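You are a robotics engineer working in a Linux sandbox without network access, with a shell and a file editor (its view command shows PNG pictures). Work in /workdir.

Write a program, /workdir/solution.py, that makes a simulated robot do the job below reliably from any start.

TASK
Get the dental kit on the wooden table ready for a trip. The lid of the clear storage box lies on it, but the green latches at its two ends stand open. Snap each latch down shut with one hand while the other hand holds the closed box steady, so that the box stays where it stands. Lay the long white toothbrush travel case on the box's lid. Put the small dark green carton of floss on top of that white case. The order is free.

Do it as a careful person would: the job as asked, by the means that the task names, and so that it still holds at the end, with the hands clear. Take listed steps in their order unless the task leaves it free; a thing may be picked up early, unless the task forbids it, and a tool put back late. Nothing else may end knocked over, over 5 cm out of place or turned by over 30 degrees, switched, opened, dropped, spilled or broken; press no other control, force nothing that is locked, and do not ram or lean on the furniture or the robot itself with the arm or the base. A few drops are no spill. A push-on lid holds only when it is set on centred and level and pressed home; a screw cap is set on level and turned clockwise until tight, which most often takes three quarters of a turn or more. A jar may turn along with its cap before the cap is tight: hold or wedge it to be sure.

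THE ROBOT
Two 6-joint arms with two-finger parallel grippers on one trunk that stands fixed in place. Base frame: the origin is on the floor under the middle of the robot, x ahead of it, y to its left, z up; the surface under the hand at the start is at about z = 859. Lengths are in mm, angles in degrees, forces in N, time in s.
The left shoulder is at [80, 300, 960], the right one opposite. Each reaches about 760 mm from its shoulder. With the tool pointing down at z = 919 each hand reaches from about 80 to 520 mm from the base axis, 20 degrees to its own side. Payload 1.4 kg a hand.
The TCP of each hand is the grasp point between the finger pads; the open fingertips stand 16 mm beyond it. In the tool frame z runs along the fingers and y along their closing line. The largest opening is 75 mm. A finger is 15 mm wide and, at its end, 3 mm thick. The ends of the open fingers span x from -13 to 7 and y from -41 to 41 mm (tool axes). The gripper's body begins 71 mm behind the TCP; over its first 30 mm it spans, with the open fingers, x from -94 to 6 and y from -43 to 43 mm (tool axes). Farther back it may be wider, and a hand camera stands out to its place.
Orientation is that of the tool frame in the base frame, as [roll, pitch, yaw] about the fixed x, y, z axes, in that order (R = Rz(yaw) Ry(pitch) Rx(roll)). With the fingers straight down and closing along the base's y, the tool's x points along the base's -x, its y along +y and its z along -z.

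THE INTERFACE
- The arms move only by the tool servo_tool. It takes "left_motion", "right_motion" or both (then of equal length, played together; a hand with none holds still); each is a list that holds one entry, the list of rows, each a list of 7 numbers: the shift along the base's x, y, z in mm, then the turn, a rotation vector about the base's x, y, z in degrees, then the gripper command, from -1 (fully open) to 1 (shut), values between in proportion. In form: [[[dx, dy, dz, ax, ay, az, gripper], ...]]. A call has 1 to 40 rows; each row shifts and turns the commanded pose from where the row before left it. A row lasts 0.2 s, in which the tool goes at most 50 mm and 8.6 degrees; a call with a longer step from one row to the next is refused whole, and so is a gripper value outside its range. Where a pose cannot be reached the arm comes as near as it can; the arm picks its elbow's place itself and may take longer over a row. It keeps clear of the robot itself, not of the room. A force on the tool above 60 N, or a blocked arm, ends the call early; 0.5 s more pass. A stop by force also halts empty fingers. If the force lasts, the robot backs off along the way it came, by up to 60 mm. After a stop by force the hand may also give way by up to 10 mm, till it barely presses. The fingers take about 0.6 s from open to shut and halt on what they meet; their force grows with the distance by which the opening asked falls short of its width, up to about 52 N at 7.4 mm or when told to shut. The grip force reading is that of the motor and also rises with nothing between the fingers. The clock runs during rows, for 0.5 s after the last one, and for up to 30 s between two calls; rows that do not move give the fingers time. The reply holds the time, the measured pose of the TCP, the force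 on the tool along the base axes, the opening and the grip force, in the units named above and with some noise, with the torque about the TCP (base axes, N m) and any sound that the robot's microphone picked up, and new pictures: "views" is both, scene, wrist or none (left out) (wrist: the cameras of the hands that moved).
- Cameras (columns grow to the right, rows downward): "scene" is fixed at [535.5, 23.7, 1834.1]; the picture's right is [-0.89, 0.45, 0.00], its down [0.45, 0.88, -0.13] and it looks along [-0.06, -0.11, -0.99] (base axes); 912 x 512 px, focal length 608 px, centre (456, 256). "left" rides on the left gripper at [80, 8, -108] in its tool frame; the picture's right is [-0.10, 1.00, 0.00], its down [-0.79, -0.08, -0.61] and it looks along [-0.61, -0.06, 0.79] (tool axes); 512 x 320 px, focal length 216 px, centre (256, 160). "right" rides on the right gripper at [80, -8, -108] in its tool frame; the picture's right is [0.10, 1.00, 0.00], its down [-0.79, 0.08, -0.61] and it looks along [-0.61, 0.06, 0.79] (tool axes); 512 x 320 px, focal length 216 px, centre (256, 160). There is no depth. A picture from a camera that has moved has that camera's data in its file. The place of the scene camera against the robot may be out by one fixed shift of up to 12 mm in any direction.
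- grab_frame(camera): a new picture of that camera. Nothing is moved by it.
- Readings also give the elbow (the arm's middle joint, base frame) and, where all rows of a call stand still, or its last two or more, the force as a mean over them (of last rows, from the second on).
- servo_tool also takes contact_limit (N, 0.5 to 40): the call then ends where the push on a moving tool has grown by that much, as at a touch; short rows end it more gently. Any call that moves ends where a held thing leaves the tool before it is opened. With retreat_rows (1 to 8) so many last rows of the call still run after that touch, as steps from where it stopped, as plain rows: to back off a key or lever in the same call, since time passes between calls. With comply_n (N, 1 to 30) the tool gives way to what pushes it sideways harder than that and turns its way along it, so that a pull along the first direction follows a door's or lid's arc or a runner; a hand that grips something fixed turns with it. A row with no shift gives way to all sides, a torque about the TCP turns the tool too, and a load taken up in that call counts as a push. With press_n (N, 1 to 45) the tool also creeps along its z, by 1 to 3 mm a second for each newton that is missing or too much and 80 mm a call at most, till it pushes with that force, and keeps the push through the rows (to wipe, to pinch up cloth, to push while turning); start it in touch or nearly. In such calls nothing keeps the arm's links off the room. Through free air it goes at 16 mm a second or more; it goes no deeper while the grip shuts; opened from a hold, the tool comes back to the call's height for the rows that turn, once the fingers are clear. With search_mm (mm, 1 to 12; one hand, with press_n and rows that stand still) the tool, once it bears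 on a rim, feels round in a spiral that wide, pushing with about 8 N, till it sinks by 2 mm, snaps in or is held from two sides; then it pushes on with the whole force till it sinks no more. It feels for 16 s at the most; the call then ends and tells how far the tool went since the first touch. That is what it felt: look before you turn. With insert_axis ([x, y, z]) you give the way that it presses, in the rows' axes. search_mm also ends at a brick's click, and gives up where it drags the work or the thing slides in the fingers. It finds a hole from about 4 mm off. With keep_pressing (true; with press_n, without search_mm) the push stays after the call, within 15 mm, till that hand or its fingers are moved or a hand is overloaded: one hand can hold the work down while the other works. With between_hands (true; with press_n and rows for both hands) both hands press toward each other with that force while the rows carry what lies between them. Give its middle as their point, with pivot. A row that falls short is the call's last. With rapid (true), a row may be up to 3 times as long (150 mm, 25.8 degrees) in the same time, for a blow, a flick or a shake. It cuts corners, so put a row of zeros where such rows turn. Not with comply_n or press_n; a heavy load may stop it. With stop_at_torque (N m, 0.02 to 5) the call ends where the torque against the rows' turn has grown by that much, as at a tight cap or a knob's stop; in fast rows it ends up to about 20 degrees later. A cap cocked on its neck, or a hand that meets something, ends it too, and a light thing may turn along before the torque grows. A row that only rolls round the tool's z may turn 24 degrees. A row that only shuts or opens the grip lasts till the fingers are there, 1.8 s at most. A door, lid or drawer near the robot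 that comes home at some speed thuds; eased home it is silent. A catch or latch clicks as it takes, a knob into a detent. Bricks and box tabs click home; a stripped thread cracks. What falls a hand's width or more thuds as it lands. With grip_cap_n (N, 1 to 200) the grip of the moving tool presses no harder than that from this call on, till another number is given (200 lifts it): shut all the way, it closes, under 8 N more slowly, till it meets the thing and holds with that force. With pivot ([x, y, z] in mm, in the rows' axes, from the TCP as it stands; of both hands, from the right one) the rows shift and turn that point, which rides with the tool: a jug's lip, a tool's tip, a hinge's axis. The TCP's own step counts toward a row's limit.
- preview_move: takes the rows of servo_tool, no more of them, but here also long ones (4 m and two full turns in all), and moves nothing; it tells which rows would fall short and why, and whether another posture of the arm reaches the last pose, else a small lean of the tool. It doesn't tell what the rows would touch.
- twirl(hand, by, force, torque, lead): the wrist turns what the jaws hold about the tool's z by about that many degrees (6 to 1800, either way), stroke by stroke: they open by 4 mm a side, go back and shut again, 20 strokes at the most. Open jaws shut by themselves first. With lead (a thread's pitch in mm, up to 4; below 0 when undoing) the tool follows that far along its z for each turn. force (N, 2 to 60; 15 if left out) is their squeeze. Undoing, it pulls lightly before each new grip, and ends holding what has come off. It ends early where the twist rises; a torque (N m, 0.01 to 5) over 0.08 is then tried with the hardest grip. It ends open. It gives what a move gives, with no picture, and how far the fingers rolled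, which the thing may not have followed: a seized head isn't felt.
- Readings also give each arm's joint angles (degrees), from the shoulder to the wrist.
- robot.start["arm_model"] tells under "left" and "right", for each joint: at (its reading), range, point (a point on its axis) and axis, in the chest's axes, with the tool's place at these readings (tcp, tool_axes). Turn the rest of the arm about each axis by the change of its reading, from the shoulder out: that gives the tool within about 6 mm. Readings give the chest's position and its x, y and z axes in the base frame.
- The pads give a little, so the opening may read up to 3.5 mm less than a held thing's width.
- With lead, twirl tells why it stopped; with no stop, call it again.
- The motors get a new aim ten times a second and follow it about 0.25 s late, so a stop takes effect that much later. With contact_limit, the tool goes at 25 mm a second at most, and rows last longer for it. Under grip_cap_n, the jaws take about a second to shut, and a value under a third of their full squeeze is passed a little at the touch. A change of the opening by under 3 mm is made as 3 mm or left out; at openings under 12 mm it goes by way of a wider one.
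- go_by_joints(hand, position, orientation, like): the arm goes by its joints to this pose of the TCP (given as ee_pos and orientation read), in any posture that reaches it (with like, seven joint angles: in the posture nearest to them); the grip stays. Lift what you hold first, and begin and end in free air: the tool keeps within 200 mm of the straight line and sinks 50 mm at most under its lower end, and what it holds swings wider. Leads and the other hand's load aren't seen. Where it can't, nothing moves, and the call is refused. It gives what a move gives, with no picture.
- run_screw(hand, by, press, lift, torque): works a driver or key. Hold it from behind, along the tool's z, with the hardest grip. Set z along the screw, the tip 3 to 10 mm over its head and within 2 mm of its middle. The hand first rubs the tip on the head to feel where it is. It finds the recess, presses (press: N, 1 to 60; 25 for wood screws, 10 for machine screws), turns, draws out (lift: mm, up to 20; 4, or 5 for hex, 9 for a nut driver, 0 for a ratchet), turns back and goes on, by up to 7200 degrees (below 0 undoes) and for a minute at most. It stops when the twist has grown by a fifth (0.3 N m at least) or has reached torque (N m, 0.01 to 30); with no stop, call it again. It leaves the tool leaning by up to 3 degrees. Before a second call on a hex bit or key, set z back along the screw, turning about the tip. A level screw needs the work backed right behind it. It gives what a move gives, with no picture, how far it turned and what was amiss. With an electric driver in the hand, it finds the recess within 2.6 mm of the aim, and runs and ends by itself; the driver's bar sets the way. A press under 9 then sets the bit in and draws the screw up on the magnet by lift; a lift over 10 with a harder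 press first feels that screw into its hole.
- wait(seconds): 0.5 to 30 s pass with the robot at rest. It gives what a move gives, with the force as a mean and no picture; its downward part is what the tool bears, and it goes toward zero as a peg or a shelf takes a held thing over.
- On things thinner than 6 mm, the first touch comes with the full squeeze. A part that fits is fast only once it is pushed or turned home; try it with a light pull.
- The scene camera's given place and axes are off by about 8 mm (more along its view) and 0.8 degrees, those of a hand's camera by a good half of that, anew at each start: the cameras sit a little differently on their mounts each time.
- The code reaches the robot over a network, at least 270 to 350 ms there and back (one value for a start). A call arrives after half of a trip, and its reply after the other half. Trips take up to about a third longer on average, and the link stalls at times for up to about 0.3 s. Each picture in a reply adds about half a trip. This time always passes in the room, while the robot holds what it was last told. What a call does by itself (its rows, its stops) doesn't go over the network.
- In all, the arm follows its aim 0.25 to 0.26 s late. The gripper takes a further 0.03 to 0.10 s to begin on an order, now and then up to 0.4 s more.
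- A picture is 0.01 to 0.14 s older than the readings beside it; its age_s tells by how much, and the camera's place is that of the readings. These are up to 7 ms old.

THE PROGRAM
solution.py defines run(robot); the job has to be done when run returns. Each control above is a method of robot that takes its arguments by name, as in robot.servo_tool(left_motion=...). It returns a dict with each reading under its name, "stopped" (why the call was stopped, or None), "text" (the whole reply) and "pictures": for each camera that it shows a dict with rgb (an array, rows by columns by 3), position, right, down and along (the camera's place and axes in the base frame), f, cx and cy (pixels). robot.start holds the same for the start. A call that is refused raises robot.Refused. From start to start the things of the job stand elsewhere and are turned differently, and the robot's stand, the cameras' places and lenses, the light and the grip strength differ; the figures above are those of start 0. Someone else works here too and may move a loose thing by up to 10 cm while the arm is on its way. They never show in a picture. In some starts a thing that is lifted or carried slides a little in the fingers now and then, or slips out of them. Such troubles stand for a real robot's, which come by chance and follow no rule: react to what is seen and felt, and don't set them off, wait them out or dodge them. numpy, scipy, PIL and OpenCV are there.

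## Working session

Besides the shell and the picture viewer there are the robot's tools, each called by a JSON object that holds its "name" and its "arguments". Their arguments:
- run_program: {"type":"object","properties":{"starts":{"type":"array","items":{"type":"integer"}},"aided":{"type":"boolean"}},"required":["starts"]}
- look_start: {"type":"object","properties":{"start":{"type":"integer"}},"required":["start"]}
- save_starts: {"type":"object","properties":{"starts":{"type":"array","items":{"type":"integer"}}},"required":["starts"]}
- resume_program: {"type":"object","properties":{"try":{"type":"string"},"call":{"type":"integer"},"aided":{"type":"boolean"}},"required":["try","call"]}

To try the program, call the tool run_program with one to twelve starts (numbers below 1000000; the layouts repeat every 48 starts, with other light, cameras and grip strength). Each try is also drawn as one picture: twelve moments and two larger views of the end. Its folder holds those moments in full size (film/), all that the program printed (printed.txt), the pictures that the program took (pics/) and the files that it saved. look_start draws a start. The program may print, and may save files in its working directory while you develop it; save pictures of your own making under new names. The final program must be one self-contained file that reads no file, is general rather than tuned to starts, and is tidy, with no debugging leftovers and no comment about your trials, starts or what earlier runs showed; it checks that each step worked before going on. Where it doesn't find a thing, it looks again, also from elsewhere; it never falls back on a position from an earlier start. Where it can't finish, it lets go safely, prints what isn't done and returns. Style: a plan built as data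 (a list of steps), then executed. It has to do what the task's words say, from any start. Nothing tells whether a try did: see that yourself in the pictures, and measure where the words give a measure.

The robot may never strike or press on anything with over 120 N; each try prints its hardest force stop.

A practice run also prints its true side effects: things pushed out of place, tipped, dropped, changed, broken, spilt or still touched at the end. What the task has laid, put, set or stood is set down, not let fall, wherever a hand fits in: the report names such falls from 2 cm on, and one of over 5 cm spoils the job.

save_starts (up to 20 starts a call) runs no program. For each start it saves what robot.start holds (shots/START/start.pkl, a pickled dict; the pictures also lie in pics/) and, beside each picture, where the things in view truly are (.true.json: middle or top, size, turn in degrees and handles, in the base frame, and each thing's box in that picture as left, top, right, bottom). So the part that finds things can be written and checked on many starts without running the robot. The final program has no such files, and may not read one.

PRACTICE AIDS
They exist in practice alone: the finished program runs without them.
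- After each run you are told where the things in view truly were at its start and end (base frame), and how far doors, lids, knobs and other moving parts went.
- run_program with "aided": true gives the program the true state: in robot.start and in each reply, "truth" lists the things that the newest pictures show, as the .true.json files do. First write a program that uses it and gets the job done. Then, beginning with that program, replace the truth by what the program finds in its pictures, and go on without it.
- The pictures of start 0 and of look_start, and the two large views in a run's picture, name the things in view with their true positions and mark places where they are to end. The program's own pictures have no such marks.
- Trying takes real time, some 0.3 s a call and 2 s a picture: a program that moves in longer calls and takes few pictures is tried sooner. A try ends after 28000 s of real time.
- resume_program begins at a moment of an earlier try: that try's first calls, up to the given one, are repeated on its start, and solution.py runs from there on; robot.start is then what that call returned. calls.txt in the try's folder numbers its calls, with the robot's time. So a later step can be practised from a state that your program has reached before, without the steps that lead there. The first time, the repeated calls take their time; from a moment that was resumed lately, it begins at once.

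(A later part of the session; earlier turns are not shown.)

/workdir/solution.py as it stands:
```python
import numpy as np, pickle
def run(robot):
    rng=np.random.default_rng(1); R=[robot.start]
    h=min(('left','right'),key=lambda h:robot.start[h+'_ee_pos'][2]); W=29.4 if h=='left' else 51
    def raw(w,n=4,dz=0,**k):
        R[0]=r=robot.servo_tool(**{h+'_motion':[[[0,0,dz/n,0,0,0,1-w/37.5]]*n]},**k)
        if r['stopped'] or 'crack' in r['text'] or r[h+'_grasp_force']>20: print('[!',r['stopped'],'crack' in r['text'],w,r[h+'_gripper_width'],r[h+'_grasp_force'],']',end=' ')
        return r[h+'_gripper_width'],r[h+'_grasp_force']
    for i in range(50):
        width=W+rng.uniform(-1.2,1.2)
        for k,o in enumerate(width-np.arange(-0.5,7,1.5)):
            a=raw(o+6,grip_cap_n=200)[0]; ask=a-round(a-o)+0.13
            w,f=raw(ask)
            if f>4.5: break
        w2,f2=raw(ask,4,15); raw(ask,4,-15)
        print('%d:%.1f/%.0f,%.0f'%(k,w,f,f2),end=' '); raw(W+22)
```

```bash
cd /workdir && cat src/d_job.py && cat dev/hook.py && cat dev/mk.sh
```

```text
# ---------------------------------------------------------------- the job

class Job:
    """The steps of the plan. Each checks its own result and raises Trouble if that is not right."""

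    def __init__(self, robot):
        self.body = Body(robot)
        self.world = self.body.world
        self.planner = Planner(self.world)
        self.troubles = Trouble, robot.Refused
        self.done, self.unseen, self.taken_at = set(), set(SIZES), {}
        self.lookouts = iter(LOOKOUTS * ATTEMPTS)
        self.deeper, self.share = dict.fromkeys(LATCH_END, 0), 1      # learnt from pushes that fail

    def travel(self, hand, goal, step=35):
        body = self.body
        body.follow(hand, self.planner.route(hand, body.true(hand), goal, body.openings[hand],
                                             body.true(OTHER[hand]))[1:], step)

    def shift(self, hand, goal, within=None):
        """Move a hand a short way to a place, turning it only as far as its reach needs."""
        arm, start = self.body.arms[hand], self.body.true(hand)
        tcp, axes = arm.pose(start)

        def cost(q):
            there, turned = arm.pose(q)
            return (norm(there - goal) / 2) ** 2 + 100 * ((turned - axes) ** 2).sum((1, 2)) + self.planner.strain(hand, q)

        end = minimise(cost, start, np.full(6, 2 + norm(goal - tcp) / 3), 1500, 12)[0]
        self.body.follow(hand, np.linspace(start, end, 4)[1:], 18, within)

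    def rise(self, hand, height):
        """Lift a hand while drawing it back along its fingers."""
        tcp, axes = self.world.tool(hand, self.body.joints)
        self.shift(hand, tcp + height * unit(Z - axes[:, 2]))

    def parked(self, hand):
        return norm(self.body.joints[hand] - PARKED) < 5

    def park(self, *hands):
        for hand in hands:
            if not self.parked(hand):
                self.travel(hand, PARKED + self.world.joint_error(hand))

    def look(self, hand, name, may_be_hidden=False):
        """Take a picture in which a thing must be found, where it was or anywhere else."""
        shot = self.body.shoot(hand)
        seen = self.world.observe(shot, [name])[name]
        if not (seen or (seen is None and may_be_hidden) or self.world.find(name, shot)):
            raise Trouble(f"the {name} is not seen where it was")

    def view(self, hand, points, distance, seen_from=()):
        self.travel(hand, self.planner.view(hand, points, self.body.true(OTHER[hand]), distance, seen_from))
        return self.body.shoot(hand)

    def search(self, *needed):
        """See all things with the scene camera; for a needed one that it misses, look over the table with the hands."""
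        def take_in(shot):
            seen = self.world.observe(shot, self.unseen)
            from_below = sorted(self.unseen, key=lambda name: (len(RAISED.get(name, ())), name))
            self.unseen -= {name for name in from_below if seen.get(name) or self.world.find(name, shot)}

        self.park(*HANDS)
        self.unseen = set(SIZES)
        take_in(self.body.shoot("scene"))
        while self.unseen.intersection(needed):
            spot = next(self.lookouts, None)
            if not spot:
                raise Trouble(f"the {min(self.unseen.intersection(needed))} is nowhere to be seen")
            hand = "left" if spot[1] > 0 else "right"
            self.park(OTHER[hand])
            take_in(self.view(hand, [*spot, self.world.top("table")] + BRICK * [200, 200, 0], 330))

    def need(self, *names):
        if self.unseen.intersection(names):
            self.search(*names)

    def survey(self):
        """Find the things, and show them to each hand from two sides, which measures that arm's errors too."""
        world = self.world
        for hand in HANDS:
            if not self.parked(hand):
                self.rise(hand, 130)
        self.search("box", *GRIP_FORCE)
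        for hand, arm in self.body.arms.items():
            name = min(GRIP_FORCE, key=lambda name: norm(world.block(name)[0] - arm.base))
            latch = min(LATCH_END, key=lambda latch: norm(world.hinge(latch)[0] - arm.base))
            points = np.vstack([placed(BRICK * size, origin, axes)
                                for origin, axes, size in (world.block(name), world.plate(latch, 90))])
            eyes = []
            for _ in range(4):
                shot = self.view(hand, points, 270, eyes)
                seen = world.observe(shot, [name])
                eyes.append(world.camera(shot)[0])
                for other in SIZES:
                    if other not in seen or (other == name and not seen[name]):
                        world.find(other, shot)
                if len(eyes) > 1 and seen["box"]:
                    break
            self.park(hand)

    def stroke(self, way, *end):
        return self.planner.latch_stroke(way.pusher, way.latch, way.finger, way.push, *end)

    def hold_box(self, way):
        """Bring the pusher over the latch and set the holder down on the lid."""
        body, world, planner = self.body, self.world, self.planner
        if planner.arm_gap(way.pusher, self.stroke(way), body.true(way.holder)).min() < 50:
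            self.park(way.holder)
        body.fingers(way.pusher, 75 * abs(way.finger))
        body.fingers(way.holder, 0)
        self.travel(way.pusher, self.stroke(way)[0])
        seen = [world.observe(body.shoot(way.pusher), ["box"])["box"]]
        self.travel(way.holder, planner.lid_touch(way.holder, way.latch, way.hold)[0])
        for hand in (way.holder, way.pusher):
            if hand == way.pusher:
                body.follow(hand, self.stroke(way)[1], 12)
            seen.append(world.observe(body.shoot(hand))["box"])
            if False in seen[-2:] and True not in seen[-2:]:
                raise Trouble("the box is not seen where it was")
        body.follow(way.holder, planner.lid_touch(way.holder, way.latch, way.hold)[1:], 10)
        for force in (7, 16):
            body.drive(body.pressing(way.holder, 0, -force * Z), 10)

    def start_latch(self, way):
        """Take the open latch down out of its detent, bearing on it harder if it holds the fingertip up."""
        body, arm = self.body, self.body.arms[way.pusher]
        _, above, touch, past = self.stroke(way)[:4]
        body.follow(way.pusher, above, 12, within=4)
        body.follow(way.pusher, [touch, past], 5)
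        for force in (*DETENT_PUSHES, None):
            if body.place(way.pusher)[2] < arm.pose(past)[0][2] + 9:
                return
            if force:
                body.drive(body.pressing(way.pusher, way.finger, -force * Z), 8, rest=1, and_back=True)
        raise Trouble("the latch does not fold")

    def fold_latch(self, way):
        """Fold the latch on till the fingertip lies against it, anew if that is too near the hinge."""
        body, arm = self.body, self.body.arms[way.pusher]
        depth = np.interp(-leaning(way.push)[2, 2], (0, 1), PUSH_DEPTHS) + self.deeper[way.latch]
        height = arm.pose(self.stroke(way, depth)[-1])[0][2]
        depth -= over(arm.pose(self.stroke(way)[3])[0][2] - body.place(way.pusher)[2])
        for count in range(3):
            if count:
                body.follow(way.pusher, self.stroke(way)[3], 8)
            body.follow(way.pusher, self.stroke(way, depth, 2)[4:], 3)
            too_high = body.place(way.pusher)[2] - height
            if too_high < 3 or body.clicked:
                return
            depth += min(too_high - 1, 5)

    def snap_latch(self, way):
        """Lean on the folded latch and give it ever harder pushes till it clicks; the holder pushes against that."""
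        body, axes = self.body, self.world.hinge(way.latch)[1]
        shut = body.arms[way.pusher].pose(self.stroke(way)[-1])[0]
        places = []
        for strength, utmost in PUSHES:
            push, hold = latch_forces(axes[:, 1], strength, self.share)
            try:
                body.drive(body.pressing(way.pusher, way.finger, push, utmost)
                           | body.pressing(way.holder, 0, hold, min(utmost, 0.94)), 15, rest=3, and_back=bool(places))
            except Trouble:
                if not body.clicked:
                    raise
            if body.clicked:
                return
            places.append(np.array([body.place(way.pusher), body.place(way.holder)]) @ axes)
            (aside, _, up), (_, forward, _) = places[-1] - places[0]
            if up > 6 or abs(aside) > 20:
                self.deeper[way.latch] += 3
                raise Trouble("the finger slides off the latch")
            if abs(forward) > 10:
                self.share *= 0.75 if forward > 0 else 1.25
                raise Trouble("the hold on the box slips")
            if len(places) == len(PUSHES) - 1:
                self.deeper[way.latch] += -4 if (shut - body.place(way.pusher)) @ axes[:, 1] > 6 else 3
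        raise Trouble("the latch has not clicked")

    def leave_latch(self, way):
        """Ease off with both hands; take the pusher out and up, farther out if the latch catches it; let the box go."""
        body, outward = self.body, self.world.hinge(way.latch)[1][:, 1]
        body.drive(body.pressing(way.pusher, way.finger, 0 * Z) | body.pressing(way.holder, 0, -16 * Z), 20)
        touch = body.arms[way.pusher].pose(self.stroke(way)[-1])[0]
        for room in (12 if way.latch in self.done else 22, 30, 42):
            self.shift(way.pusher, touch + room * outward, within=4)
            self.shift(way.pusher, touch + room * outward + 60 * Z)
            if body.place(way.pusher)[2] > touch[2] + 42:
                break
        body.follow(way.holder, self.planner.lid_touch(way.holder, way.latch, way.hold)[::-1], 15)
        self.world.doubt("box", (2, 2, 0, 0, 0, 1))

    def shut_latch(self, latch):
        """One hand holds the box by its lid while the other folds the latch down and pushes till it clicks."""
        world = self.world
        if latch in self.done:
            return
        self.need("box")
        way = self.planner.latching(latch)
        self.hold_box(way)
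        try:
            self.start_latch(way)
            self.fold_latch(way)
            if not self.body.clicked:
                self.snap_latch(way)
            self.done.add(latch)
        finally:
            world.assume(world.at[latch], *((0, 2) if latch in self.done else (30, 30)))
            self.leave_latch(way)

    def lies_on(self, name, target):
        """Whether a thing is believed to lie well inside the top of another."""
        origin, axes, size = self.world.block(target)
        offset = abs((self.world.block(name)[0] - origin) @ axes)[:2]
        return self.world.things[name].support == target and bool((offset < size[:2] * [0.3, 0.38]).all())

    def check_held(self, hand, name):
        origin, axes, size = self.world.block(name)
        if not -7 < self.body.openings[hand] - size[abs(axes[1]).argmax()] < 5:
            raise Trouble(f"the {name} is not squarely between the fingers")

    def reach_for(self, name, target):
        """Bring open fingers round a thing in a way that suits its target, looking on the way.
        Returns the hand, or None if the thing has been moved meanwhile."""
        body, world, planner = self.body, self.world, self.planner
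        origin, axes, size = world.block(name)
        ways = [(hand, quarter) for hand, arm in body.arms.items() for quarter in range(4)
                if size[1 - quarter % 2] < 60 and arm.side * origin[1] < 120]
        (cost, row), hand, quarter = min(((planner.transfer(hand, name, target, quarter), hand, quarter)
                                          for hand, quarter in ways), key=lambda way: way[0][0])
        if cost > 1000:
            raise Trouble(f"the {name} cannot be reached")
        grip, opening = planner.grip(name, quarter, row)
        self.park(OTHER[hand])
        body.fingers(hand, opening)
        self.travel(hand, planner.taking(hand, name, grip)[0])
        for stage in range(3):
            if stage:
                body.follow(hand, planner.taking(hand, name, grip)[1:stage + 1], 10, within=2)
            self.look(hand, name, may_be_hidden=stage == 2)
            place, turn, shape = world.block(name)
            if norm(place - origin) > 8 or norm(np.cross(turn[0], axes[0])) > 0.1 or abs(shape[2] - size[2]) > 4:
                if stage:
                    self.rise(hand, 50)
                return None
            origin = place
        return hand

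    def pick(self, name, target):
        """Take a thing and lift it; returns the hand."""
        body, world = self.body, self.world
        hand = next(filter(None, (self.reach_for(name, target) for _ in range(4))), None)
        if not hand:
            raise Trouble(f"the {name} does not stay in one place")
        body.fingers(hand, 0, GRIP_FORCE[name])
        self.taken_at[hand] = body.true(hand), world.things[name].support
        world.hold(name, hand, body.joints)
        self.check_held(hand, name)
        self.rise(hand, 40)
        self.check_held(hand, name)
        return hand

    def release(self, hand, name, support):
        """Open the fingers from a thing that stands on its support, and draw the hand back."""
        body, world = self.body, self.world
        origin, axes, _ = world.block(name, None, body.joints)
        world.lay(name, support, origin, heading(axes[:, 1]) - 90, 4)
        body.fingers(hand, body.openings[hand] + 22, GRIP_FORCE[name])
        self.rise(hand, 60)

    def put(self, name, target):
        """Carry a thing over its target, lower it there and let go."""
        body, world, planner = self.body, self.world, self.planner
        self.need(name, target)
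        if name in self.done and self.lies_on(name, target):
            return
        if target != "box" and not self.lies_on(target, "box"):
            raise Trouble(f"the {target} is not in its place")
        hand = self.pick(name, target)

        def above(*heights):
            return planner.lowering(hand, name, target, row, heights)

        shot = body.shoot("scene")
        if world.observe(shot, [target])[target] is False:
            world.find(target, shot)
        row = planner.setting(hand, name, target)
        self.travel(hand, above(35)[0], 22)
        self.check_held(hand, name)
        world.observe(body.shoot(hand), [name])
        body.follow(hand, above(12), 6, within=2)
        world.observe(body.shoot(hand), [name])
        self.check_held(hand, name)
        body.follow(hand, above(10, -3), 4)
        self.check_held(hand, name)
        self.release(hand, name, target)
        self.done.add(name)
        self.search(name, target)
        if not self.lies_on(name, target):
            raise Trouble(f"the {name} does not lie well on the {target}")

    def withdraw(self):
        """With the hands parked, see once more that everything is as asked."""
        self.search("box", *GRIP_FORCE)
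        self.park(*HANDS)
        self.world.find("box", self.body.shoot("scene"))
        for entry in PLAN:
            args = entry.get("args")
            if entry["step"] == "put" and not self.lies_on(*args):
                raise Trouble("the {} is not on the {}".format(*args))
            if entry["step"] == "shut_latch" and self.world.get(*args)[0] > 35:
                self.done.discard(*args)
                raise Trouble("a latch stands open")

    def make_safe(self):
        """After trouble: stop pressing, put back what is still held, and take the hands away."""
        body, world = self.body, self.world
        body.drive({hand: [body.joints[hand]] for hand in HANDS}, 15, rest=4)
        for hand, arm in body.arms.items():
            name = next((name for name, thing in world.things.items() if thing.support == hand), None)
            if name:
                grasp, support = self.taken_at[hand]
                tcp, axes = arm.pose(grasp)
                if body.openings[hand] > 8 and norm(arm.pose(body.true(hand))[0] - tcp) > 8:
                    self.travel(hand, arm.solve(tcp + 15 * (Z - axes[:, 2]), axes), 20)
                    body.follow(hand, grasp, 5)
                self.release(hand, name, support)
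            elif not self.parked(hand):
                self.rise(hand, 60)
        self.park(*HANDS)

    def attempt(self, step, *args):
        """Try a step a few times, making safe and looking afresh in between; returns what stood in its way."""
        for count in range(ATTEMPTS):
            self.planner.wariness = min(15 * count, 30)
            try:
                return step(*args)
            except self.troubles as trouble:
                last, self.unseen = trouble, set(SIZES)
            for _ in range(ATTEMPTS):
                with suppress(*self.troubles):
                    self.make_safe()
                    break
        return last


def run(robot):
    job = Job(robot)
    for _ in range(PASSES):
        troubles = {entry["goal"]: job.attempt(getattr(job, entry["step"]), *entry.get("args", ())) for entry in PLAN}
        if not any(troubles.values()):
            return
    for goal, trouble in troubles.items():
        if trouble:
            print(f"Not done: {goal} ({trouble})")

# ---- dev hook
import pickle, copy, time, traceback
_run=run
def run(robot):
    np.set_printoptions(suppress=True,precision=1,linewidth=250)
    L=open('log.txt','w'); D=[]; T={}; N=[0]; W=[None]; B=[None]; MV=[]
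    def say(*a): print(*a,file=L,flush=True)
    def note(r):
        t=r.get('truth')
        if t:
            if isinstance(t,dict): t=t.get('things',t)
            T.update({x['name']:x for x in t})
        for p in (r.get('pictures') or {}).values(): p['call']=N[0]
    class Proxy:
        start=robot.start; Refused=robot.Refused
        def __getattr__(s,k):
            def f(**kw):
                r=getattr(robot,k)(**kw); N[0]+=1; note(r)
                ex=[l for l in r['text'].split('\n') if l.startswith('heard') or 'reach' in l or 'stopp' in l or 'itself' in l]
                if ex or r['stopped']: say('   #%d'%N[0],r['stopped'],ex)
                MV.append((N[0],kw,{k:v for k,v in r.items() if k not in('pictures','truth')}))
                return r
            return f
    note(robot.start)
    def wrap(cls,name,before=None,after=None):
        f=getattr(cls,name)
        def g(s,*a,**k):
            if before: before(s,*a,**k)
            r=f(s,*a,**k)
            if after: after(r,s,*a,**k)
            return r
        setattr(cls,name,g)
    def meta(r,s,camera,picture,*a): s.meta={k:v for k,v in picture.items() if k!='rgb'}
    wrap(Shot,'__init__',None,meta)
    wrap(Body,'__init__',lambda s,*a:B.__setitem__(0,s))
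    F=[]
    def snap(w): return w.mean.copy(),w.covariance.copy(),copy.deepcopy({k:vars(t) for k,t in w.things.items()})
    def pre(kind):
        def f(w,*a,**k):
            W[0]=w; F.clear(); sh=[x for x in a if isinstance(x,Shot)][0]
            D.append(dict(kind=kind,args=[x for x in a if x is not sh],kw=k,shot=(sh.camera,sh.meta,sh.joints,sh.openings),before=snap(w),truth=dict(T),mounts=w.mounts))
        return f
    def post(r,w,*a,**k):
        d=D[-1]; d['after']=snap(w); c=d['shot'][0]; j=''
        if c in HANDS: j=w.tool(c,d['shot'][2])[0]-w.tool(c,d['shot'][2],d['before'][0])[0]
        say('  ',len(D)-1,d['kind'],'#%d'%d['shot'][1]['call'],c,d['args'],j,*(F if d['kind']!='find' else sorted([f for f in F if '!' not in f],key=lambda f:int(f[3:].split('/')[0]))[-2:]),r if d['kind']=='find' else '')
    wrap(World,'observe',pre('observe'),post); wrap(World,'find',pre('find'),post)
    wrap(World,'fit',None,lambda f,w,n,s,*a:f and F.append('%s%s%.0f/%.0f/%.0f'%(n[:2],' ' if f.good() else '!',f.share*100,f.cover*100,f.surprise)))
    for n in('survey','shut_latch','put','withdraw','make_safe','search','release'):
        if hasattr(Job,n): wrap(Job,n,lambda s,*a,n=n,**k:say(n,a,'#%d'%N[0],'cpu %.0f'%time.process_time()))
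    wrap(Job,'check_held',lambda s,h,n:say('   width',s.body.openings[h],'#%d'%N[0]))
    wrap(Planner,'transfer',None,lambda r,s,*a:r[0]<300 and say('   plan',a,round(r[0]),r[1]))
    wrap(Planner,'latching',None,lambda r,s,*a:say('   plan',*vars(r).values()))
    wrap(Trouble,'__init__',lambda s,*a:say('TROUBLE',*a,'#%d'%N[0]))
    def fol(r,s,h,path,step=30,within=None,free=True):
        if step<=18: say('   go',h,'#%d'%N[0],'err',s.arms[h].pose(s.true(h))[0]-s.arms[h].pose(np.atleast_2d(path)[-1])[0],'F',np.array(MV[-1][2][h+'_force']))
    wrap(Body,'follow',None,fol)
    WAY=[None]
    wrap(Body,'fingers',None,lambda r,s,h,o,f=200:f<200 and say('   fingers',round(o),s.openings[h],MV[-1][2].get(h+'_grasp_force')))
    def sn(s,way): WAY[0]=way
    wrap(Job,'snap_latch',sn)
    def lv(s,way): WAY[0]=None
    wrap(Job,'leave_latch',lv)
    def rd(r,s,reply):
        way=WAY[0]
        if way:
            o,A=s.world.hinge(way.latch); out=[]
            for h,f in((way.pusher,way.finger),(way.holder,0)):
                p,R=s.world.tool(h,s.joints); out+=[(p+R@(fingertip(f)-(h==way.pusher)*TIP_HALF*np.tanh(4*A[:,1]@R))-o)@A,(np.array(reply[h+'_force'])@A).round().astype(int)]
            say('   push #%d'%N[0],*out)
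    wrap(Body,'read',None,rd)
    try: _run(Proxy())
    except Exception: say(traceback.format_exc()); raise
    finally:
        say('END #%d'%N[0],'cpu %.0f'%time.process_time()); pickle.dump((D,MV,{k:v for k,v in robot.start.items() if k!='pictures'}),open('dbg.pkl','wb'))
cd /workdir; cat src/[a-d]_*.py > solution.py; [ "$1" = final ] || cat dev/hook.py >> solution.py; python3 -m py_compile solution.py
```

```bash
cd /workdir && cat src/b_vision.py
```

```text
# ---------------------------------------------------------------- seeing

OUTLINE_POINTS = 56
WOOD = np.array([0.75, 0.60, 0.38])
# After balancing on the wood: the hue, the departures from it and the saturations at which likeness is 0 and 1.
COLOURS = dict(box=(76, (27, 15), (0.36, 0.58)), floss=(137, (42, 24), (0.28, 0.56)),
               shaded_floss=(112, (50, 34), (0.15, 0.35)),
               lozenges=(4, (18, 10), (0.58, 0.76)), tester=(44, (15, 7), (0.6, 0.76)))


def sample(image, pixels):
    """The image's values at pixels (..., 2) that lie between the grid's points."""
    flat = pixels.reshape(len(pixels), -1, 2).astype(np.float32)
    values = cv2.remap(image, flat, None, cv2.INTER_LINEAR, borderMode=cv2.BORDER_REPLICATE)
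    return values.reshape(pixels.shape[:-1] + image.shape[2:])


def fill_hull(image, pixels, value):
    if len(pixels):
        hull = cv2.convexHull(np.clip(pixels * 8, -8e4, 8e4).astype(np.int32))
        cv2.fillConvexPoly(image, hull, value, shift=3)


def match(evidence, outlines, rim):
    """At each pixel: how well the evidence fills these outlines, laid around it, and ends there."""
    half = np.minimum(abs(np.vstack(outlines)).max(0) + rim + 1, 400).astype(int)
    inside = np.zeros(2 * half[::-1] + 1, np.float32)
    for outline in outlines:
        fill_hull(inside, outline + half, 1)
    around = cv2.dilate(inside, cv2.getStructuringElement(cv2.MORPH_ELLIPSE, (2 * rim + 1,) * 2)) - inside
    kernel = 0.6 * inside / (inside.sum() + 1) - 0.4 * around / (around.sum() + 1)
    return cv2.filter2D(evidence, -1, kernel, borderType=cv2.BORDER_CONSTANT)


class Shot:
    """A picture with the readings at its time, and how much each pixel looks like each thing."""

    def __init__(self, camera, picture, joints, openings):
        self.camera, self.joints, self.openings = camera, joints, openings
        self.origin = np.array(picture["position"])
        self.axes = Rotation.from_matrix(np.c_[picture["right"], picture["down"], picture["along"]]).as_matrix()
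        self.focal, self.middle = picture["f"], np.array([picture["cx"], picture["cy"]]) - 0.5
        rgb = cv2.GaussianBlur(np.asarray(picture["rgb"], np.float32) / 255, (0, 0), 0.6)
        hue, saturation, value = cv2.split(cv2.cvtColor(rgb, cv2.COLOR_RGB2HSV))
        wood = rgb[(abs(hue - 39) < 17) & (abs(saturation - 0.55) < 0.2) & (value > 0.3)]
        if len(wood) > 2000:
            rgb *= WOOD / np.median(wood[wood[:, 0] >= np.median(wood[:, 0])], 0)
        hue, saturation, value = cv2.split(cv2.cvtColor(rgb, cv2.COLOR_RGB2HSV))
        self.tones = np.sqrt(rgb)
        self.likeness = {}
        for name, (middle, departures, saturations) in COLOURS.items():
            like = (ramp(abs((hue - middle + 180) % 360 - 180), *departures) * ramp(saturation, *saturations)
                    * ramp(value, 0.04, 0.1))
            self.likeness[name] = cv2.morphologyEx(like, cv2.MORPH_CLOSE, np.ones((5, 5)))
        shaded = 0.42 * self.likeness.pop("shaded_floss") * ramp(value, 0.58, 0.45)
        self.likeness["floss"] = np.maximum(self.likeness["floss"], shaded)
        self.likeness["case"] = ramp(saturation, 0.42, 0.25) * ramp(value, 0.25, 0.42)
        if camera == "scene":
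            self.likeness["case"] *= 0.5 + 0.5 * ramp(value, 0.62, 0.8)
        self.likeness["fingers"] = ramp(value, 0.42, 0.24)


@dataclass
class Thing:
    support: str = "table"      # the table, another thing or a hand
    attitude: np.ndarray = field(default_factory=lambda: np.eye(3))


@dataclass
class Fit:
    share: float                # of the visible outline that lies on edges in the picture
    weakest: float              # the same of the whole outline, for the part that has least of it
    cover: float                # how much of the thing's colour there is inside it
    surprise: float             # squared standard deviations from what was believed
    mean: np.ndarray
    covariance: np.ndarray

    def good(self, share=0.58):
        return bool(self.share > share and self.cover > 0.22 and self.surprise < 30)

    def merit(self):
        return self.share - 0.01 * self.surprise


class World:
    """What is believed about the things, the cameras and the joints. Methods that take a state
    work on stacks of states as well."""

    def __init__(self, arms, shots):
        self.arms, self.things, self.mounts = arms, {}, {}
        sizes = dict(table=1, scene=8, **{name: 1 for name in LATCH_END}, **{name: 9 for name in SIZES})
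        for hand in HANDS:
            sizes.update({hand: 8, hand + " joints": 6, hand + " slack": 6})
        sizes["shade"] = 1
        ends = np.cumsum(list(sizes.values()))
        self.at = {name: np.arange(end - size, end) for (name, size), end in zip(sizes.items(), ends)}
        self.mean, self.covariance = np.zeros(ends[-1]), np.zeros((ends[-1], ends[-1]))
        self.assume(self.at["table"], TABLE_HEIGHT, 8)
        # A camera's errors: shift, turn, focal length, and the pixels by which outlines swell.
        self.assume(self.at["scene"], 0, [10, 10, 12, 0.7, 0.7, 0.7, 0.005, 0.4])
        for name, size in SIZES.items():
            self.assume(self.at[name][6:], size, np.array(size) * (0.01 if name == "box" else 0.025))
        for name in LATCH_END:
            self.assume(self.at[name], 90, 3)
        for hand, arm in arms.items():
            shot = shots[hand]
            q = shot.joints[hand]
            tcp, axes = arm.pose(q)
            self.mounts[hand] = (shot.origin - tcp) @ axes, axes.T @ shot.axes
            self.assume(self.at[hand], 0, [3.5, 3.5, 3.5, 0.5, 0.5, 0.5, 0.008, 0.4])
            # The joints are off by degrees, yet together they move the tool by millimetres only.
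            lever = (arm.pose(q + np.eye(6))[0] - tcp) / 9
            block = np.ix_(*[self.at[hand + " joints"]] * 2)
            self.covariance[block] = np.linalg.inv(np.diag(np.array([1, 2.5, 3, 3.5, 2, 2]) ** -2) + lever @ lever.T)

    def assume(self, index, mean, deviation):
        """Start some entries of the state afresh."""
        self.mean[index] = mean
        self.covariance[index] = self.covariance[:, index] = 0
        self.covariance[index, index] = np.square(deviation)

    def get(self, name, state=None):
        return (self.mean if state is None else state)[..., self.at[name]]

    def joint_error(self, hand, state=None):
        return self.get(hand + " joints", state) + self.get(hand + " slack", state)

    def top(self, name, state=None):
        if name == "table":
            return self.get(name, state)[..., 0]
        values = self.get(name, state)
        return self.top(self.things[name].support, state) + values[..., 2] + values[..., 8]

    def block(self, name, state=None, joints=None):
        """Middle of the foot, axes and size of a thing; of a held one in the tool frame, unless joints are given."""
        thing, values = self.things[name], self.get(name, state)
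        origin, axes = values[..., :3], spin(values[..., 3:6]) @ thing.attitude
        if thing.support not in HANDS:
            origin = origin + self.top(thing.support, state)[..., None] * Z
        elif joints:
            tcp, tool = self.tool(thing.support, joints, state)
            origin, axes = tcp + apply(tool, origin), tool @ axes
        return origin, axes, values[..., 6:]

    def tool(self, hand, joints, state=None):
        return self.arms[hand].pose(joints[hand] + self.joint_error(hand, state))

    def hinge(self, latch, state=None):
        """A latch's hinge: its middle, and axes with x along it, y away from the box and z up."""
        origin, axes, size = self.block("box", state)
        axes = axes * [LATCH_END[latch], LATCH_END[latch], 1]
        return origin + apply(axes, size * [0, 0.5, 1] - [0, *HINGE_INSET]), axes

    def plate(self, latch, angle):
        """The block of a latch that stands open by this angle."""
        (origin, axes), (low, high) = self.hinge(latch), np.array(LATCH_PLATE)
        axes = axes @ rot(X, angle - 90)
        return origin + axes @ [0, (low[1] + high[1]) / 2, low[2]], axes, high - low

    def obstacles(self, but=()):
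        """Blocks around all that lies about, by name."""
        blocks = {name: self.block(name) for name, thing in self.things.items() if thing.support not in HANDS}
        if "box" in blocks:
            blocks.update({latch: self.plate(latch, self.get(latch)[0]) for latch in LATCH_END})
        return {name: block for name, block in blocks.items() if name not in but}

    def beneath(self, name, places):
        """What a thing would lie on at each of these places."""
        supports = np.full(places.shape[:-1], "table")
        for below in takewhile(name.__ne__, ("box", "case")):
            if below in self.obstacles():
                origin, axes, size = self.block(below)
                supports[(abs((places - origin)[..., :2] @ axes[:2, :2]) < size[:2] / 2).all(-1)] = below
        return supports

    def lay(self, name, support, place, yaw, doubt):
        """Believe that a thing lies on a support, at about this place and turn."""
        self.things[name] = Thing(support, rot(Z, yaw))
        self.assume(self.at[name][:6], [*place[:2], 0, 0, 0, 0], [doubt, doubt, 0.5, 0.3, 0.3, min(doubt, 10)])

    def hold(self, name, hand, joints):
        """Believe that a thing has been taken between the fingers."""
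        (origin, axes, size), (tcp, tool) = self.block(name), self.tool(hand, joints)
        foot = (origin - tcp) @ tool
        foot[1] = -axes[:, 2] @ tool[:, 1] * size[2] / 2
        self.things[name] = Thing(hand, tool.T @ axes)
        self.assume(self.at[name][:6], [*foot, 0, 0, 0], [2, 1, 2, 3, 3, 3])

    def doubt(self, name, deviation):
        """Allow for a thing having shifted and turned by about this much."""
        index = self.at[name][:6]
        self.covariance[index, index] += np.square(deviation)

    def points(self, part, shot, state=None):
        """The corners of a part; of a finger, the line that the hand's camera sees as its outline."""
        if part in LATCH_END:
            origin, axes = self.hinge(part, state)
            return placed(corners(*LATCH_PLATE), origin, axes @ rot(X, self.get(part, state)[..., 0] - 90))
        if part in SIZES:
            origin, axes, size = self.block(part, state, shot.joints)
            return placed((BAR if part == "case" else BRICK) * size[..., None, :], origin, axes)
        z, back, front, thick = FINGER.T
        line = np.vstack([np.c_[front, thick, z][-2::-1], np.c_[back, 0 * z, z][:-3]])
        line = (line + Y * shot.openings[shot.camera] / 2) * [1, 1 if part == "finger A" else -1, 1]
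        return placed(line, *self.tool(shot.camera, shot.joints, state))

    def camera(self, shot, state=None):
        error = self.get(shot.camera, state)
        origin, axes = self.mounts.get(shot.camera, (shot.origin, shot.axes))
        origin, axes = origin + error[..., :3], spin(error[..., 3:6]) @ axes
        if shot.camera in HANDS:
            tcp, tool = self.tool(shot.camera, shot.joints, state)
            origin, axes = tcp + apply(tool, origin), tool @ axes
        return origin, axes, shot.focal * (1 + error[..., 6])

    def project(self, points, shot, state=None):
        """Pixels and depths of points."""
        origin, axes, focal = self.camera(shot, state)
        local = (points - origin[..., None, :]) @ axes
        return local[..., :2] / np.maximum(local[..., 2:], 5) * focal[..., None, None] + shot.middle, local[..., 2]

    def clear_of_robot(self, shot):
        """1 where no part of the robot may be in the picture, else 0."""
        clear = np.zeros(shot.tones.shape[:2], np.float32)
        clear[3:-3, 3:-3] = 1
        rays = unit(np.vstack([corners((-1, -1, -1), (1, 1, 1)), np.eye(3), -np.eye(3)]))
        for hand, arm in self.arms.items():
            groups = hand_balls(shot.openings[hand])
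            centres, radii = arm.balls(shot.joints[hand] + self.joint_error(hand), np.vstack(groups))
            shells = centres[:, None] + rays * (1.1 * radii + (1.5 if hand == shot.camera else 10))[:, None, None]
            *pieces, links = np.split(shells, np.cumsum([len(group) for group in groups]))
            pieces = pieces[:3] if hand == shot.camera else pieces + [links[k:k + 2] for k in range(len(links) - 1)]
            for piece in pieces:
                pixels, depth = self.project(piece.reshape(-1, 3), shot)
                fill_hull(clear, pixels[depth > 10], 0)
        return clear

    def clear_view(self, part, shot):
        """1 where nothing may stand before the part in the picture, else 0."""
        if part.startswith("finger"):
            return np.ones(shot.tones.shape[:2], np.float32)
        clear, eye = self.clear_of_robot(shot), self.camera(shot)[0]
        middle = self.points(part, shot).mean(0)
        for other in [*self.things, *(LATCH_END if "box" in self.things else ())]:
            points = self.points(other, shot)
            if other == "box" and part in LATCH_END:
                points = points - 12 * Z
            origin, axes, size = self.obstacles()[other] if other in LATCH_END else self.block(other, None, shot.joints)
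            local = (points - origin) @ axes
            nearest = origin + axes @ np.clip((middle - origin) @ axes, local.min(0), local.max(0))
            if other != part and (eye - nearest) @ (nearest - middle) > 0:
                pixels, depth = self.project(points, shot)
                fill_hull(clear, pixels if depth.max() > 10 else [], 0)
        return clear

    def outline(self, part, shot, state):
        """Evenly spread places on a part's outline: their weights on its points, pixels and outward normals."""
        pixels, depth = self.project(self.points(part, shot, state), shot, state)
        if part.startswith("finger"):
            first, second = np.arange(len(pixels) - 1), np.arange(1, len(pixels))
        else:
            first = cv2.convexHull(pixels.astype(np.float32), returnPoints=False).ravel()
            second = np.roll(first, -1)
        sides = pixels[second] - pixels[first]
        run = np.r_[0, np.cumsum(norm(sides))]
        way = (np.arange(OUTLINE_POINTS) + 0.5) / OUTLINE_POINTS * run[-1]
        k = np.searchsorted(run, way) - 1
        share = ((way - run[k]) / norm(sides)[k])[:, None]
        weights = np.eye(len(pixels))[first[k]] * (1 - share) + np.eye(len(pixels))[second[k]] * share
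        places, normals = weights @ pixels, unit(sides[k])[:, ::-1] * [1, -1]
        normals *= np.sign(((places - pixels.mean(0)) * normals).sum())
        weights = weights / np.maximum(depth, 5)
        return weights / weights.sum(1, keepdims=True), places, normals

    def likely_shift(self, part, colour, shot, clear, states):
        """The shift in the picture that lays the part on its colour, within what the belief allows."""
        pixels = self.project(self.points(part, shot, states), shot, states)[0]
        middle = np.clip(pixels[0].mean(0), 0, np.array(clear.shape[::-1]) - 1).round()
        moves = (pixels[1:] - pixels[0]).mean(1) / 1e-3
        precision = np.linalg.inv(moves.T @ moves + 2 * np.eye(2))
        score = match((2 * shot.likeness[colour] - 1) * clear, [pixels[0] - middle], 5)
        shifts = np.dstack(np.meshgrid(*map(np.arange, clear.shape[::-1]))) - middle
        far = ((shifts @ precision) * shifts).sum(-1)
        return shifts.reshape(-1, 2)[np.argmax(score - 0.012 * far - (far > 25))]

    @staticmethod
    def edges(places, normals, reach, colour, shot, clear):
        """Along each normal the best edge that has the colour inside: its pixel, whether one was found,
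        and whether the place is in view."""
        steps = np.arange(-reach - 3, reach + 3.1, 0.5)
        lines = places[:, None] + steps[:, None] * normals[:, None]
        strip = lines[:, :, None] + (normals[:, ::-1] * [1, -1])[:, None, None] * np.array([[-1], [0], [1]])
        tones, likeness = sample(shot.tones, strip).mean(2), sample(shot.likeness[colour], strip).mean(2)
        k = np.arange(6, len(steps) - 6)
        inside, outside = (np.mean([likeness[:, k + side * d] for d in (3, 4, 5, 6)], 0) for side in (-1, 1))
        slope = norm(tones[:, k + 2] - tones[:, k - 2])
        score = slope * (0.2 + 0.2 * ramp(inside, 0.1, 0.5) + 0.6 * ramp(inside - outside, 0.05, 0.5))
        score *= ramp(inside - outside, -0.3, -0.05)
        best = (score * (1 - 0.4 * (steps[k] / reach) ** 2)).argmax(1)
        near = abs(np.arange(len(k)) - best[:, None]) <= 3
        peak = np.take_along_axis(score, best[:, None], 1)
        weights = over(score - 0.6 * peak) * near + 1e-9
        found = places + normals * (weights @ steps[k] / weights.sum(1))[:, None]
        in_view = sample(clear, np.stack([places - 2 * normals, places + 2 * normals], 1)).min(1) > 0.9
        return found, in_view & (peak[:, 0] > 0.03) & (sample(clear, found[:, None])[:, 0] > 0.9), in_view

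    def fit(self, name, shot, offset=0):
        """The belief as it would be with this thing's outline in this picture; None if that is out of view.
        The search for the outline starts offset pixels beside its likeliest place."""
        parts = dict(box=list(LATCH_END), fingers=["finger A", "finger B"]).get(name, [name])
        self.assume(self.at["shade"], 0, 1.2 * (name == "case"))    # which takes a rim off a round thing's outline
        values, vectors = np.linalg.eigh(self.covariance)
        root = (vectors * np.sqrt(over(values))).T
        nudges = np.vstack([np.zeros(len(root)), 1e-3 * root])
        views = {}
        for part in parts:
            if self.project(self.points(part, shot), shot)[1].min() > 15:
                clear = self.clear_view(part, shot)
                if sample(clear, self.outline(part, shot, self.mean)[1][:, None]).mean() > 0.3:
                    views[part] = clear, self.likely_shift(part, name, shot, clear, self.mean + nudges) + offset
        if not views:
            return None
        change = np.zeros(len(root))
        for turn, (reach, tolerance) in enumerate(((7, 4), (6, 2.5), (4, 1.5), (3, 1))):
            targets = []
            for part, (clear, shift) in views.items():
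                weights, places, normals = self.outline(part, shot, self.mean + change @ root)
                found, valid, in_view = self.edges(places + shift * (turn == 0), normals, reach, name, shot, clear)
                targets.append((part, weights[in_view], normals[in_view], found[in_view], valid[in_view]))
            valid = np.concatenate([target[-1] for target in targets])
            if len(valid) < 12:
                return None
            for _ in range(3):
                states, misses, noise = self.mean + change @ root + nudges, [], []
                for part, weights, normals, found, _ in targets:
                    pixels, depth = self.project(weights @ self.points(part, shot, states), shot, states)
                    scale = shot.focal / np.maximum(depth[0], 15)
                    swell = self.get(shot.camera, states)[:, 7:] - self.get("shade", states) * scale
                    misses.append(((pixels - found) * normals).sum(-1) + swell)
                    noise.append(np.hypot(1.0, 0.6 * scale))
                misses = np.hstack(misses) / np.concatenate(noise)
                slopes = (misses[1:] - misses[0]) / 1e-3
                trust = 0.4 * valid / (1 + (misses[0] / tolerance) ** 2) ** 2
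                information = (slopes * trust) @ slopes.T + np.eye(len(root))
                change -= np.linalg.solve(information, slopes @ (trust * misses[0]) + change)
        mean, colours = self.mean + change @ root, [0]
        for part, (clear, _) in views.items():
            inside = np.zeros_like(clear)
            fill_hull(inside, self.outline(part, shot, mean)[1], 1)
            colours.extend(shot.likeness[name][inside * clear > 0])
        hits = valid & (abs(misses[0]) < 1.3)
        owners = np.repeat(list(views), [len(target[-1]) for target in targets])
        return Fit(hits.mean(), min(hits[owners == part].sum() for part in parts) / OUTLINE_POINTS, np.mean(colours),
                   change @ change, mean, root.T @ np.linalg.solve(information, root))

    def confirm(self, name, shot, may_have_moved=False):
        """Take in a thing's outline. True if it is about where believed, False if not, None if the view is too poor."""
        fit = self.fit(name, shot)
        if fit and fit.share < 0.72 and shot.camera in HANDS:
            others = (self.fit(name, shot, offset) for offset in ((5, 0), (-5, 0), (0, 5), (0, -5)))
            fit = next((other for other in others if other and other.good() and other.share > 0.78), fit)
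        if fit and may_have_moved:
            before = self.covariance.copy()
            self.doubt(name, (7, 0, 6, 3, 12, 3) if self.things[name].support in HANDS else (20, 20, 0, 0, 0, 10))
            moved, self.covariance = self.fit(name, shot), before
            if moved and moved.good() and moved.merit() > fit.merit() + 0.06:
                fit = moved
        if not (fit and fit.good()):
            return False if fit and not fit.good(0.4) else None
        if name in self.obstacles() and self.things[name].support != self.beneath(name, self.get(name, fit.mean)[:3]):
            return False
        self.mean, self.covariance = fit.mean, fit.covariance
        return True

    def observe(self, shot, loose=()):
        """Take in a picture, last of all the things that may have moved; tells of each what confirm tells."""
        if shot.camera in HANDS:
            self.assume(self.at[shot.camera + " slack"], 0, [0.25, 0.25, 0.3, 0.4, 0.4, 0.4])
            if shot.openings[shot.camera] > 70:
                self.confirm("fingers", shot)
        names = sorted(self.things, key=lambda name: (name in loose and name != "box", list(SIZES).index(name)))
        return {name: self.confirm(name, shot, name in loose) for name in names}

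    def candidates(self, name, support, shot, yaws):
        """The likeliest places and turns of a thing on a support, from the picture seen as if from above."""
        cell = 3
        self.lay(name, support, (0, 0), 0, 0)
        shapes = [self.points(part, shot) for part in (LATCH_END if name == "box" else [name])]
        grid = np.dstack(np.broadcast_arrays(*np.meshgrid(np.arange(200, 950, cell), np.arange(-600, 600, cell)),
                                             np.mean(shapes, (0, 1))[2]))
        pixels, depth = self.project(grid, shot)
        evidence = sample((2 * shot.likeness[name] - 1) * self.clear_of_robot(shot), pixels) * (depth > 20)
        scores = np.array([match(evidence, [(shape @ rot(Z, yaw).T)[:, :2] / cell for shape in shapes], 4)
                           for yaw in yaws])
        score, found = scores.max(0), []
        grazing = unit(self.camera(shot)[0] - grid)[..., 2] < 0.45
        score[grazing | (self.beneath(name, grid) != support)] = 0
        for _ in range(3):
            index = np.unravel_index(score.argmax(), score.shape)
            if score[index] > (0.45 if shot.camera in HANDS else 0.3):
                found.append((score[index], grid[index], yaws[scores[(slice(None), *index)].argmax()]))
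            score[norm(grid - grid[index]) < 40] = 0
        return found

    def variants(self, name):
        """Other ways in which a thing may be now: a handicap, and what to assume."""
        if name == "box":
            index = np.concatenate([self.at[latch] for latch in LATCH_END])
            return [(0.1, (index, angles, 20)) for angles in product((10, 80), repeat=2)]
        small, middle, long = np.sort(self.get(name)[6:])
        faces = [(middle, long, small), (small, long, middle), (small, middle, long)][:3 if long < 70 else 2]
        return [(0.15 if size[2] > small else -0.1, (self.at[name][6:], size, 0.7)) for size in faces
                if name in GRIP_FORCE and size[2] != self.get(name)[8]]

    def find(self, name, shot):
        """Search a picture for a thing, wherever and however it lay before."""
        before = best = self.mean.copy(), self.covariance.copy(), dict(self.things)
        last_yaw = heading(self.block(name)[1][:, 0]) if name in self.things else 0
        variants, turns, best_score = [(0, ([], 0, 0))] + self.variants(name), [0], 0
        if shot.camera in HANDS:
            turns = range(0, 180, 30) if max(SIZES[name]) < 70 else (0, -10, 10)
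        for support in ["table"] + [below for below in RAISED.get(name, ()) if below in self.obstacles()]:
            self.mean, self.covariance = before[0].copy(), before[1].copy()
            candidates = self.candidates(name, support, shot, last_yaw + np.arange(-90, 90, 6))
            for (score, place, yaw), (handicap, assumed), turn in product(candidates, variants, turns):
                self.mean, self.covariance = before[0].copy(), before[1].copy()
                self.assume(*assumed)
                self.lay(name, support, place, yaw + turn, 60)
                fit = self.fit(name, shot)
                if fit and fit.good() and fit.share > 0.68 and fit.weakest > 0.27 and fit.cover > 0.46:
                    score += fit.merit() + 0.5 * fit.cover - handicap
                    if score > best_score:
                        best_score, best = score, (fit.mean, fit.covariance, dict(self.things))
        self.mean, self.covariance, self.things = best
        return best_score > 0
```

```bash
cd /workdir && sed -n 68,128p src/c_motion.py; cat dev/t8.py; cat dev/tk.py; cat dev/show.py; ls; ls -d tries/* 2>/dev/null | tail -3
```

```text
    def load(self, hand, opening):
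        """The balls of a hand together with points over what it holds."""
        balls = hand_balls(opening)
        for name, thing in self.world.things.items():
            if thing.support == hand:
                origin, axes, size = self.world.block(name)
                points = np.vstack([BRICK * size * [1, share, 1] for share in (0.15, 0.45, 0.75, 1)])
                balls.append(np.c_[placed(points, origin, axes), np.zeros(len(points))])
        return np.vstack(balls)

    def route(self, hand, start, goal, opening, other_q):
        """A smooth path of joint angles that keeps away from the things and from the other arm."""
        arm, balls = self.arms[hand], self.load(hand, opening)
        way, error = np.linspace(0, 1, 15)[:, None], self.world.joint_error(hand)
        line = start + (arm.within_reach(goal - error) + error - start) * way ** 2 * (3 - 2 * way)

        def paths(rows):
            return line + 3 * way * (1 - way) * ((1 - way) * rows[..., None, :6] + way * rows[..., None, 6:])

        def gaps(q):
            return np.concatenate([self.gaps(hand, q, balls), self.arm_gap(hand, q, other_q)[..., None]], -1)

        def cost(rows):
            q = paths(rows)
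            length = norm(np.diff(arm.pose(q)[0], axis=-2)) + 2 * norm(np.diff(q, axis=-2))
            return (over(wanted - gaps(q)) ** 2).sum((-1, -2)) + self.strain(hand, q).sum(-1) + 0.5 * length.sum(-1)

        free, tcp = gaps(line), arm.pose(line)[0]
        wanted = np.minimum(32, np.minimum(*(free[k] + 0.35 * norm(tcp - tcp[k])[:, None] for k in (0, -1))))
        if (free > wanted - 3).all():
            return line
        path = paths(minimise(cost, np.zeros(12), np.tile([25, 35, 35, 35, 25, 25], 2), 240, 10)[0])
        if (gaps(path) < np.minimum(free[[0, -1]].min(0), 5) - 4).any():
            raise Trouble(f"no free way for the {hand} hand")
        return path

    def view(self, hand, points, other_q, distance, seen_from=()):
        """A pose from which the hand's camera has these points in view, away from earlier viewpoints."""
        arm, (mount, mount_axes) = self.arms[hand], self.world.mounts[hand]

        def cost(q):
            tcp, axes = arm.pose(q)
            eye = tcp + axes @ mount
            local = (points - eye[:, None]) @ axes @ mount_axes
            across, down = np.degrees([abs(np.arctan2(local[..., 0], local[..., 2])),
                                       np.arctan2(local[..., 1], local[..., 2])])
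            hidden = over(across, 42) + over(abs(down), 30) + over(np.minimum(down + 9, 34 - across + 0.4 * down))
            sight = eye - points.mean(0)
            return ((hidden ** 2).mean(-1) + ((norm(sight) - distance) / 20) ** 2 + 40 * (1 - unit(sight)[:, 2])
                    + sum(over(160 - norm(eye - earlier)) ** 2 / 300 for earlier in seen_from) + self.strain(hand, q, 12)
                    + (over(65 - self.gaps(hand, q, self.load(hand, 75))) ** 2).sum(-1)
                    + over(60 - self.arm_gap(hand, q, other_q)) ** 2 + 15 * (1 + axes[:, 2, 2]) + (q[:, 5] / 50) ** 2)

        return minimise(cost, [20, 15, 85, 30, 90, 0], [45, 50, 55, 52, 45, 100])[0]

    def latch_stroke(self, hand, latch, finger, rows, depth=20, overshoot=0):
        """Joint angles that take a fingertip from above an open latch round with it till it is down.
        rows: leaning and shift along the hinge."""
        origin, axes = self.world.hinge(latch)
        tool = leaning(rows)[..., None, :, :]
from tk import *
D,MV,st=dbg(sys.argv[1])
for k in range(int(sys.argv[2]),min(int(sys.argv[3])+1,len(D))):
    w,sh,rgb,d=recall(sys.argv[1],k,'after')
    print(k,sh.camera,*['%s:%s%s'%(n[:2],w.things[n].support[0],err(w,n,d['truth'],sh.joints).round().astype(int)) for n in('box','case','floss') if n in w.things and NAMES[n] in d['truth']])
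import sys,pickle,json,time,glob,os
for _f in sorted(glob.glob('/workdir/src/[a-d]_*.py')): exec(compile(open(_f).read(),_f,'exec'))
np.set_printoptions(suppress=True,precision=1,linewidth=200)
NAMES={'box':'clear storage box','case':'toothbrush travel case','floss':'mint floss pack','lozenges':'throat lozenges pack','tester':'battery tester'}
def shots_of(rep,last=None):
    r=rep if 'left_ee_pos' in rep else last
    j={h:np.delete(np.array(r[h+'_joint angles'],float),2) for h in HANDS}; o={h:r[h+'_gripper_width'] for h in HANDS}
    return {c:Shot(c,p,j,o) for c,p in rep.get('pictures',{}).items()}
def truth(rep):
    t=rep['truth']
    if isinstance(t,dict): t=t.get('things',t)
    return {x['name']:x for x in t}
def start_truth(i):
    T={}
    for c in('left','right','scene'): T.update({x['name']:x for x in json.load(open(f'/workdir/shots/{i}/pics/000_{c}.true.json'))['things']})
    return T
def err(w,n,T,joints=None):
    t=T.get(NAMES[n])
    if t is None or n not in w.things: return None
    o,A,s=w.block(n,None,joints); c=o+A[:,2]*s[2]/2
    y=heading(A[:,0])-t['yaw']-(90 if t['size'][0]>t['size'][1] else 0)
    return np.r_[c-t['centre'],(y+90)%180-90]
def draw(w,shot,rgb,k=1):
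    im=rgb.copy(); cl=w.clear_of_robot(shot); im[...,2]=np.where(cl>0,im[...,2],np.minimum(im[...,2].astype(int)+50,255))
    im=cv2.resize(im,None,fx=k,fy=k,interpolation=cv2.INTER_CUBIC if k>1 else cv2.INTER_AREA)
    for p in [n for n in w.things if n!='box']+(list(LATCH_END) if 'box' in w.things else [])+(['finger A','finger B'] if shot.camera in HANDS else []):
        px,d=w.project(w.points(p,shot),shot)
        if d.min()<10: continue
        q=(np.clip((px+.5)*k-.5,-3000,3000)*16).astype(np.int32); f=p.startswith('fi')
        cv2.polylines(im,[q if f else cv2.convexHull(q)],not f,(255,0,255),1,cv2.LINE_AA,4)
    return im
def sheet(tiles,cols,out='/workdir/dev/z.png'):
    h=max(t.shape[0] for t in tiles); wd=max(t.shape[1] for t in tiles)
    M=np.zeros((h*((len(tiles)+cols-1)//cols),wd*cols,3),np.uint8)
    for k,t in enumerate(tiles): M[k//cols*h:k//cols*h+t.shape[0],k%cols*wd:k%cols*wd+t.shape[1]]=t
    cv2.imwrite(out,M[...,::-1])
def label(im,s):
    im=np.ascontiguousarray(im); cv2.putText(im,str(s),(4,14),0,.45,(0,0,0),3); cv2.putText(im,str(s),(4,14),0,.45,(255,255,0),1); return im
def load(i):
    s=pickle.load(open(f'/workdir/shots/{i}/start.pkl','rb')); sh=shots_of(s)
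    return s,sh,World({h:Arm(h,s) for h in HANDS},sh)
import functools,copy
def rdir(r): return r if os.path.isdir(r) else sorted(glob.glob('/workdir/runs/'+(r.replace(':','_start') if ':' in r else '*_start'+r)))[-1]
@functools.lru_cache(4)
def dbg(r): return pickle.load(open(rdir(r)+'/dbg.pkl','rb'))
def recall(r,k,when='before'):
    D,MV,st=dbg(r); d=D[k]; c,meta,j,o=d['shot']
    mp=dict(zip([0]+[n for n,kw,_ in MV if kw.get('views')],sorted({int(os.path.basename(f).split('_')[0]) for f in glob.glob(rdir(r)+'/pics/*.png')})))
    rgb=np.ascontiguousarray(cv2.imread('%s/pics/%03d_%s.png'%(rdir(r),mp[meta['call']],c))[...,::-1]); sh=Shot(c,dict(meta,rgb=rgb),j,o)
    w=World({h:Arm(h,st) for h in HANDS},{h:sh for h in HANDS}); w.mounts=d['mounts']; m,P,th=copy.deepcopy(d[when]); k_=len(w.mean)-len(m); w.mean,w.covariance=np.pad(m,(0,k_)),np.pad(P,(0,k_)); w.things={k:Thing(**v) for k,v in th.items()}
    return w,sh,rgb,d
def dots(w,sh,im,names,k):
    for n in names:
        if n not in w.things: continue
        for p in (LATCH_END if n=='box' else [n]):
            _,pl,nm=w.outline(p,sh,w.mean); fo,va,iv=w.edges(pl,nm,4,n,sh,w.clear_view(p,sh))
            for a,b,v,i in zip(pl,fo,va,iv):
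                if i: cv2.circle(im,tuple(((b if v else a)*k+k/2).astype(int).tolist()),2,(0,80,255) if v else (255,0,0),-1)
    return im
from tk import *
# show.py cols scale redo|after|before run/k,k,k ...
cols,k,mode=int(sys.argv[1]),float(sys.argv[2]),sys.argv[3]; tiles=[]
for a in sys.argv[4:]:
    r,ks=a.split('/')
    for i in map(int,ks.split(',')):
        w,sh,rgb,d=recall(r,i,'after' if mode=='after' else 'before')
        if mode=='redo':
            f0=w.fit; o=[]
            def fit(n,s,*a):
                f=f0(n,s,*a)
                if f: o.append('%s%s%.0f/%.0f/%.0f'%(n[:2],' ' if f.good() else '!',f.share*100,f.cover*100,f.surprise))
                return f
            w.fit=fit; w.observe(sh,*d['args']) if d['kind']=='observe' else w.find(d['args'][0],sh); print(r,i,*o)
        kk=k*1.5 if sh.camera=='scene' else k
        im=cv2.resize(rgb,None,fx=kk,fy=kk,interpolation=cv2.INTER_CUBIC) if mode=='raw' else dots(w,sh,draw(w,sh,rgb,kk),('box','case','floss'),kk)
        if sh.camera=='scene':
            c=(w.project(w.block('box')[0][None] if 'box' in w.things else np.array([[520,0,860.]]),sh)[0][0]*kk).astype(int); W,H=int(512*k),int(320*k)
            x=np.clip(c[0]-W//2,0,im.shape[1]-W); y=np.clip(c[1]-H//2,0,im.shape[0]-H); im=im[y:y+H,x:x+W]
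        tiles.append(label(im,f'{r}/{i} {sh.camera}'))
sheet(tiles,cols)
__pycache__
dev
pics
runs
shots
solution.py
src
start0
```

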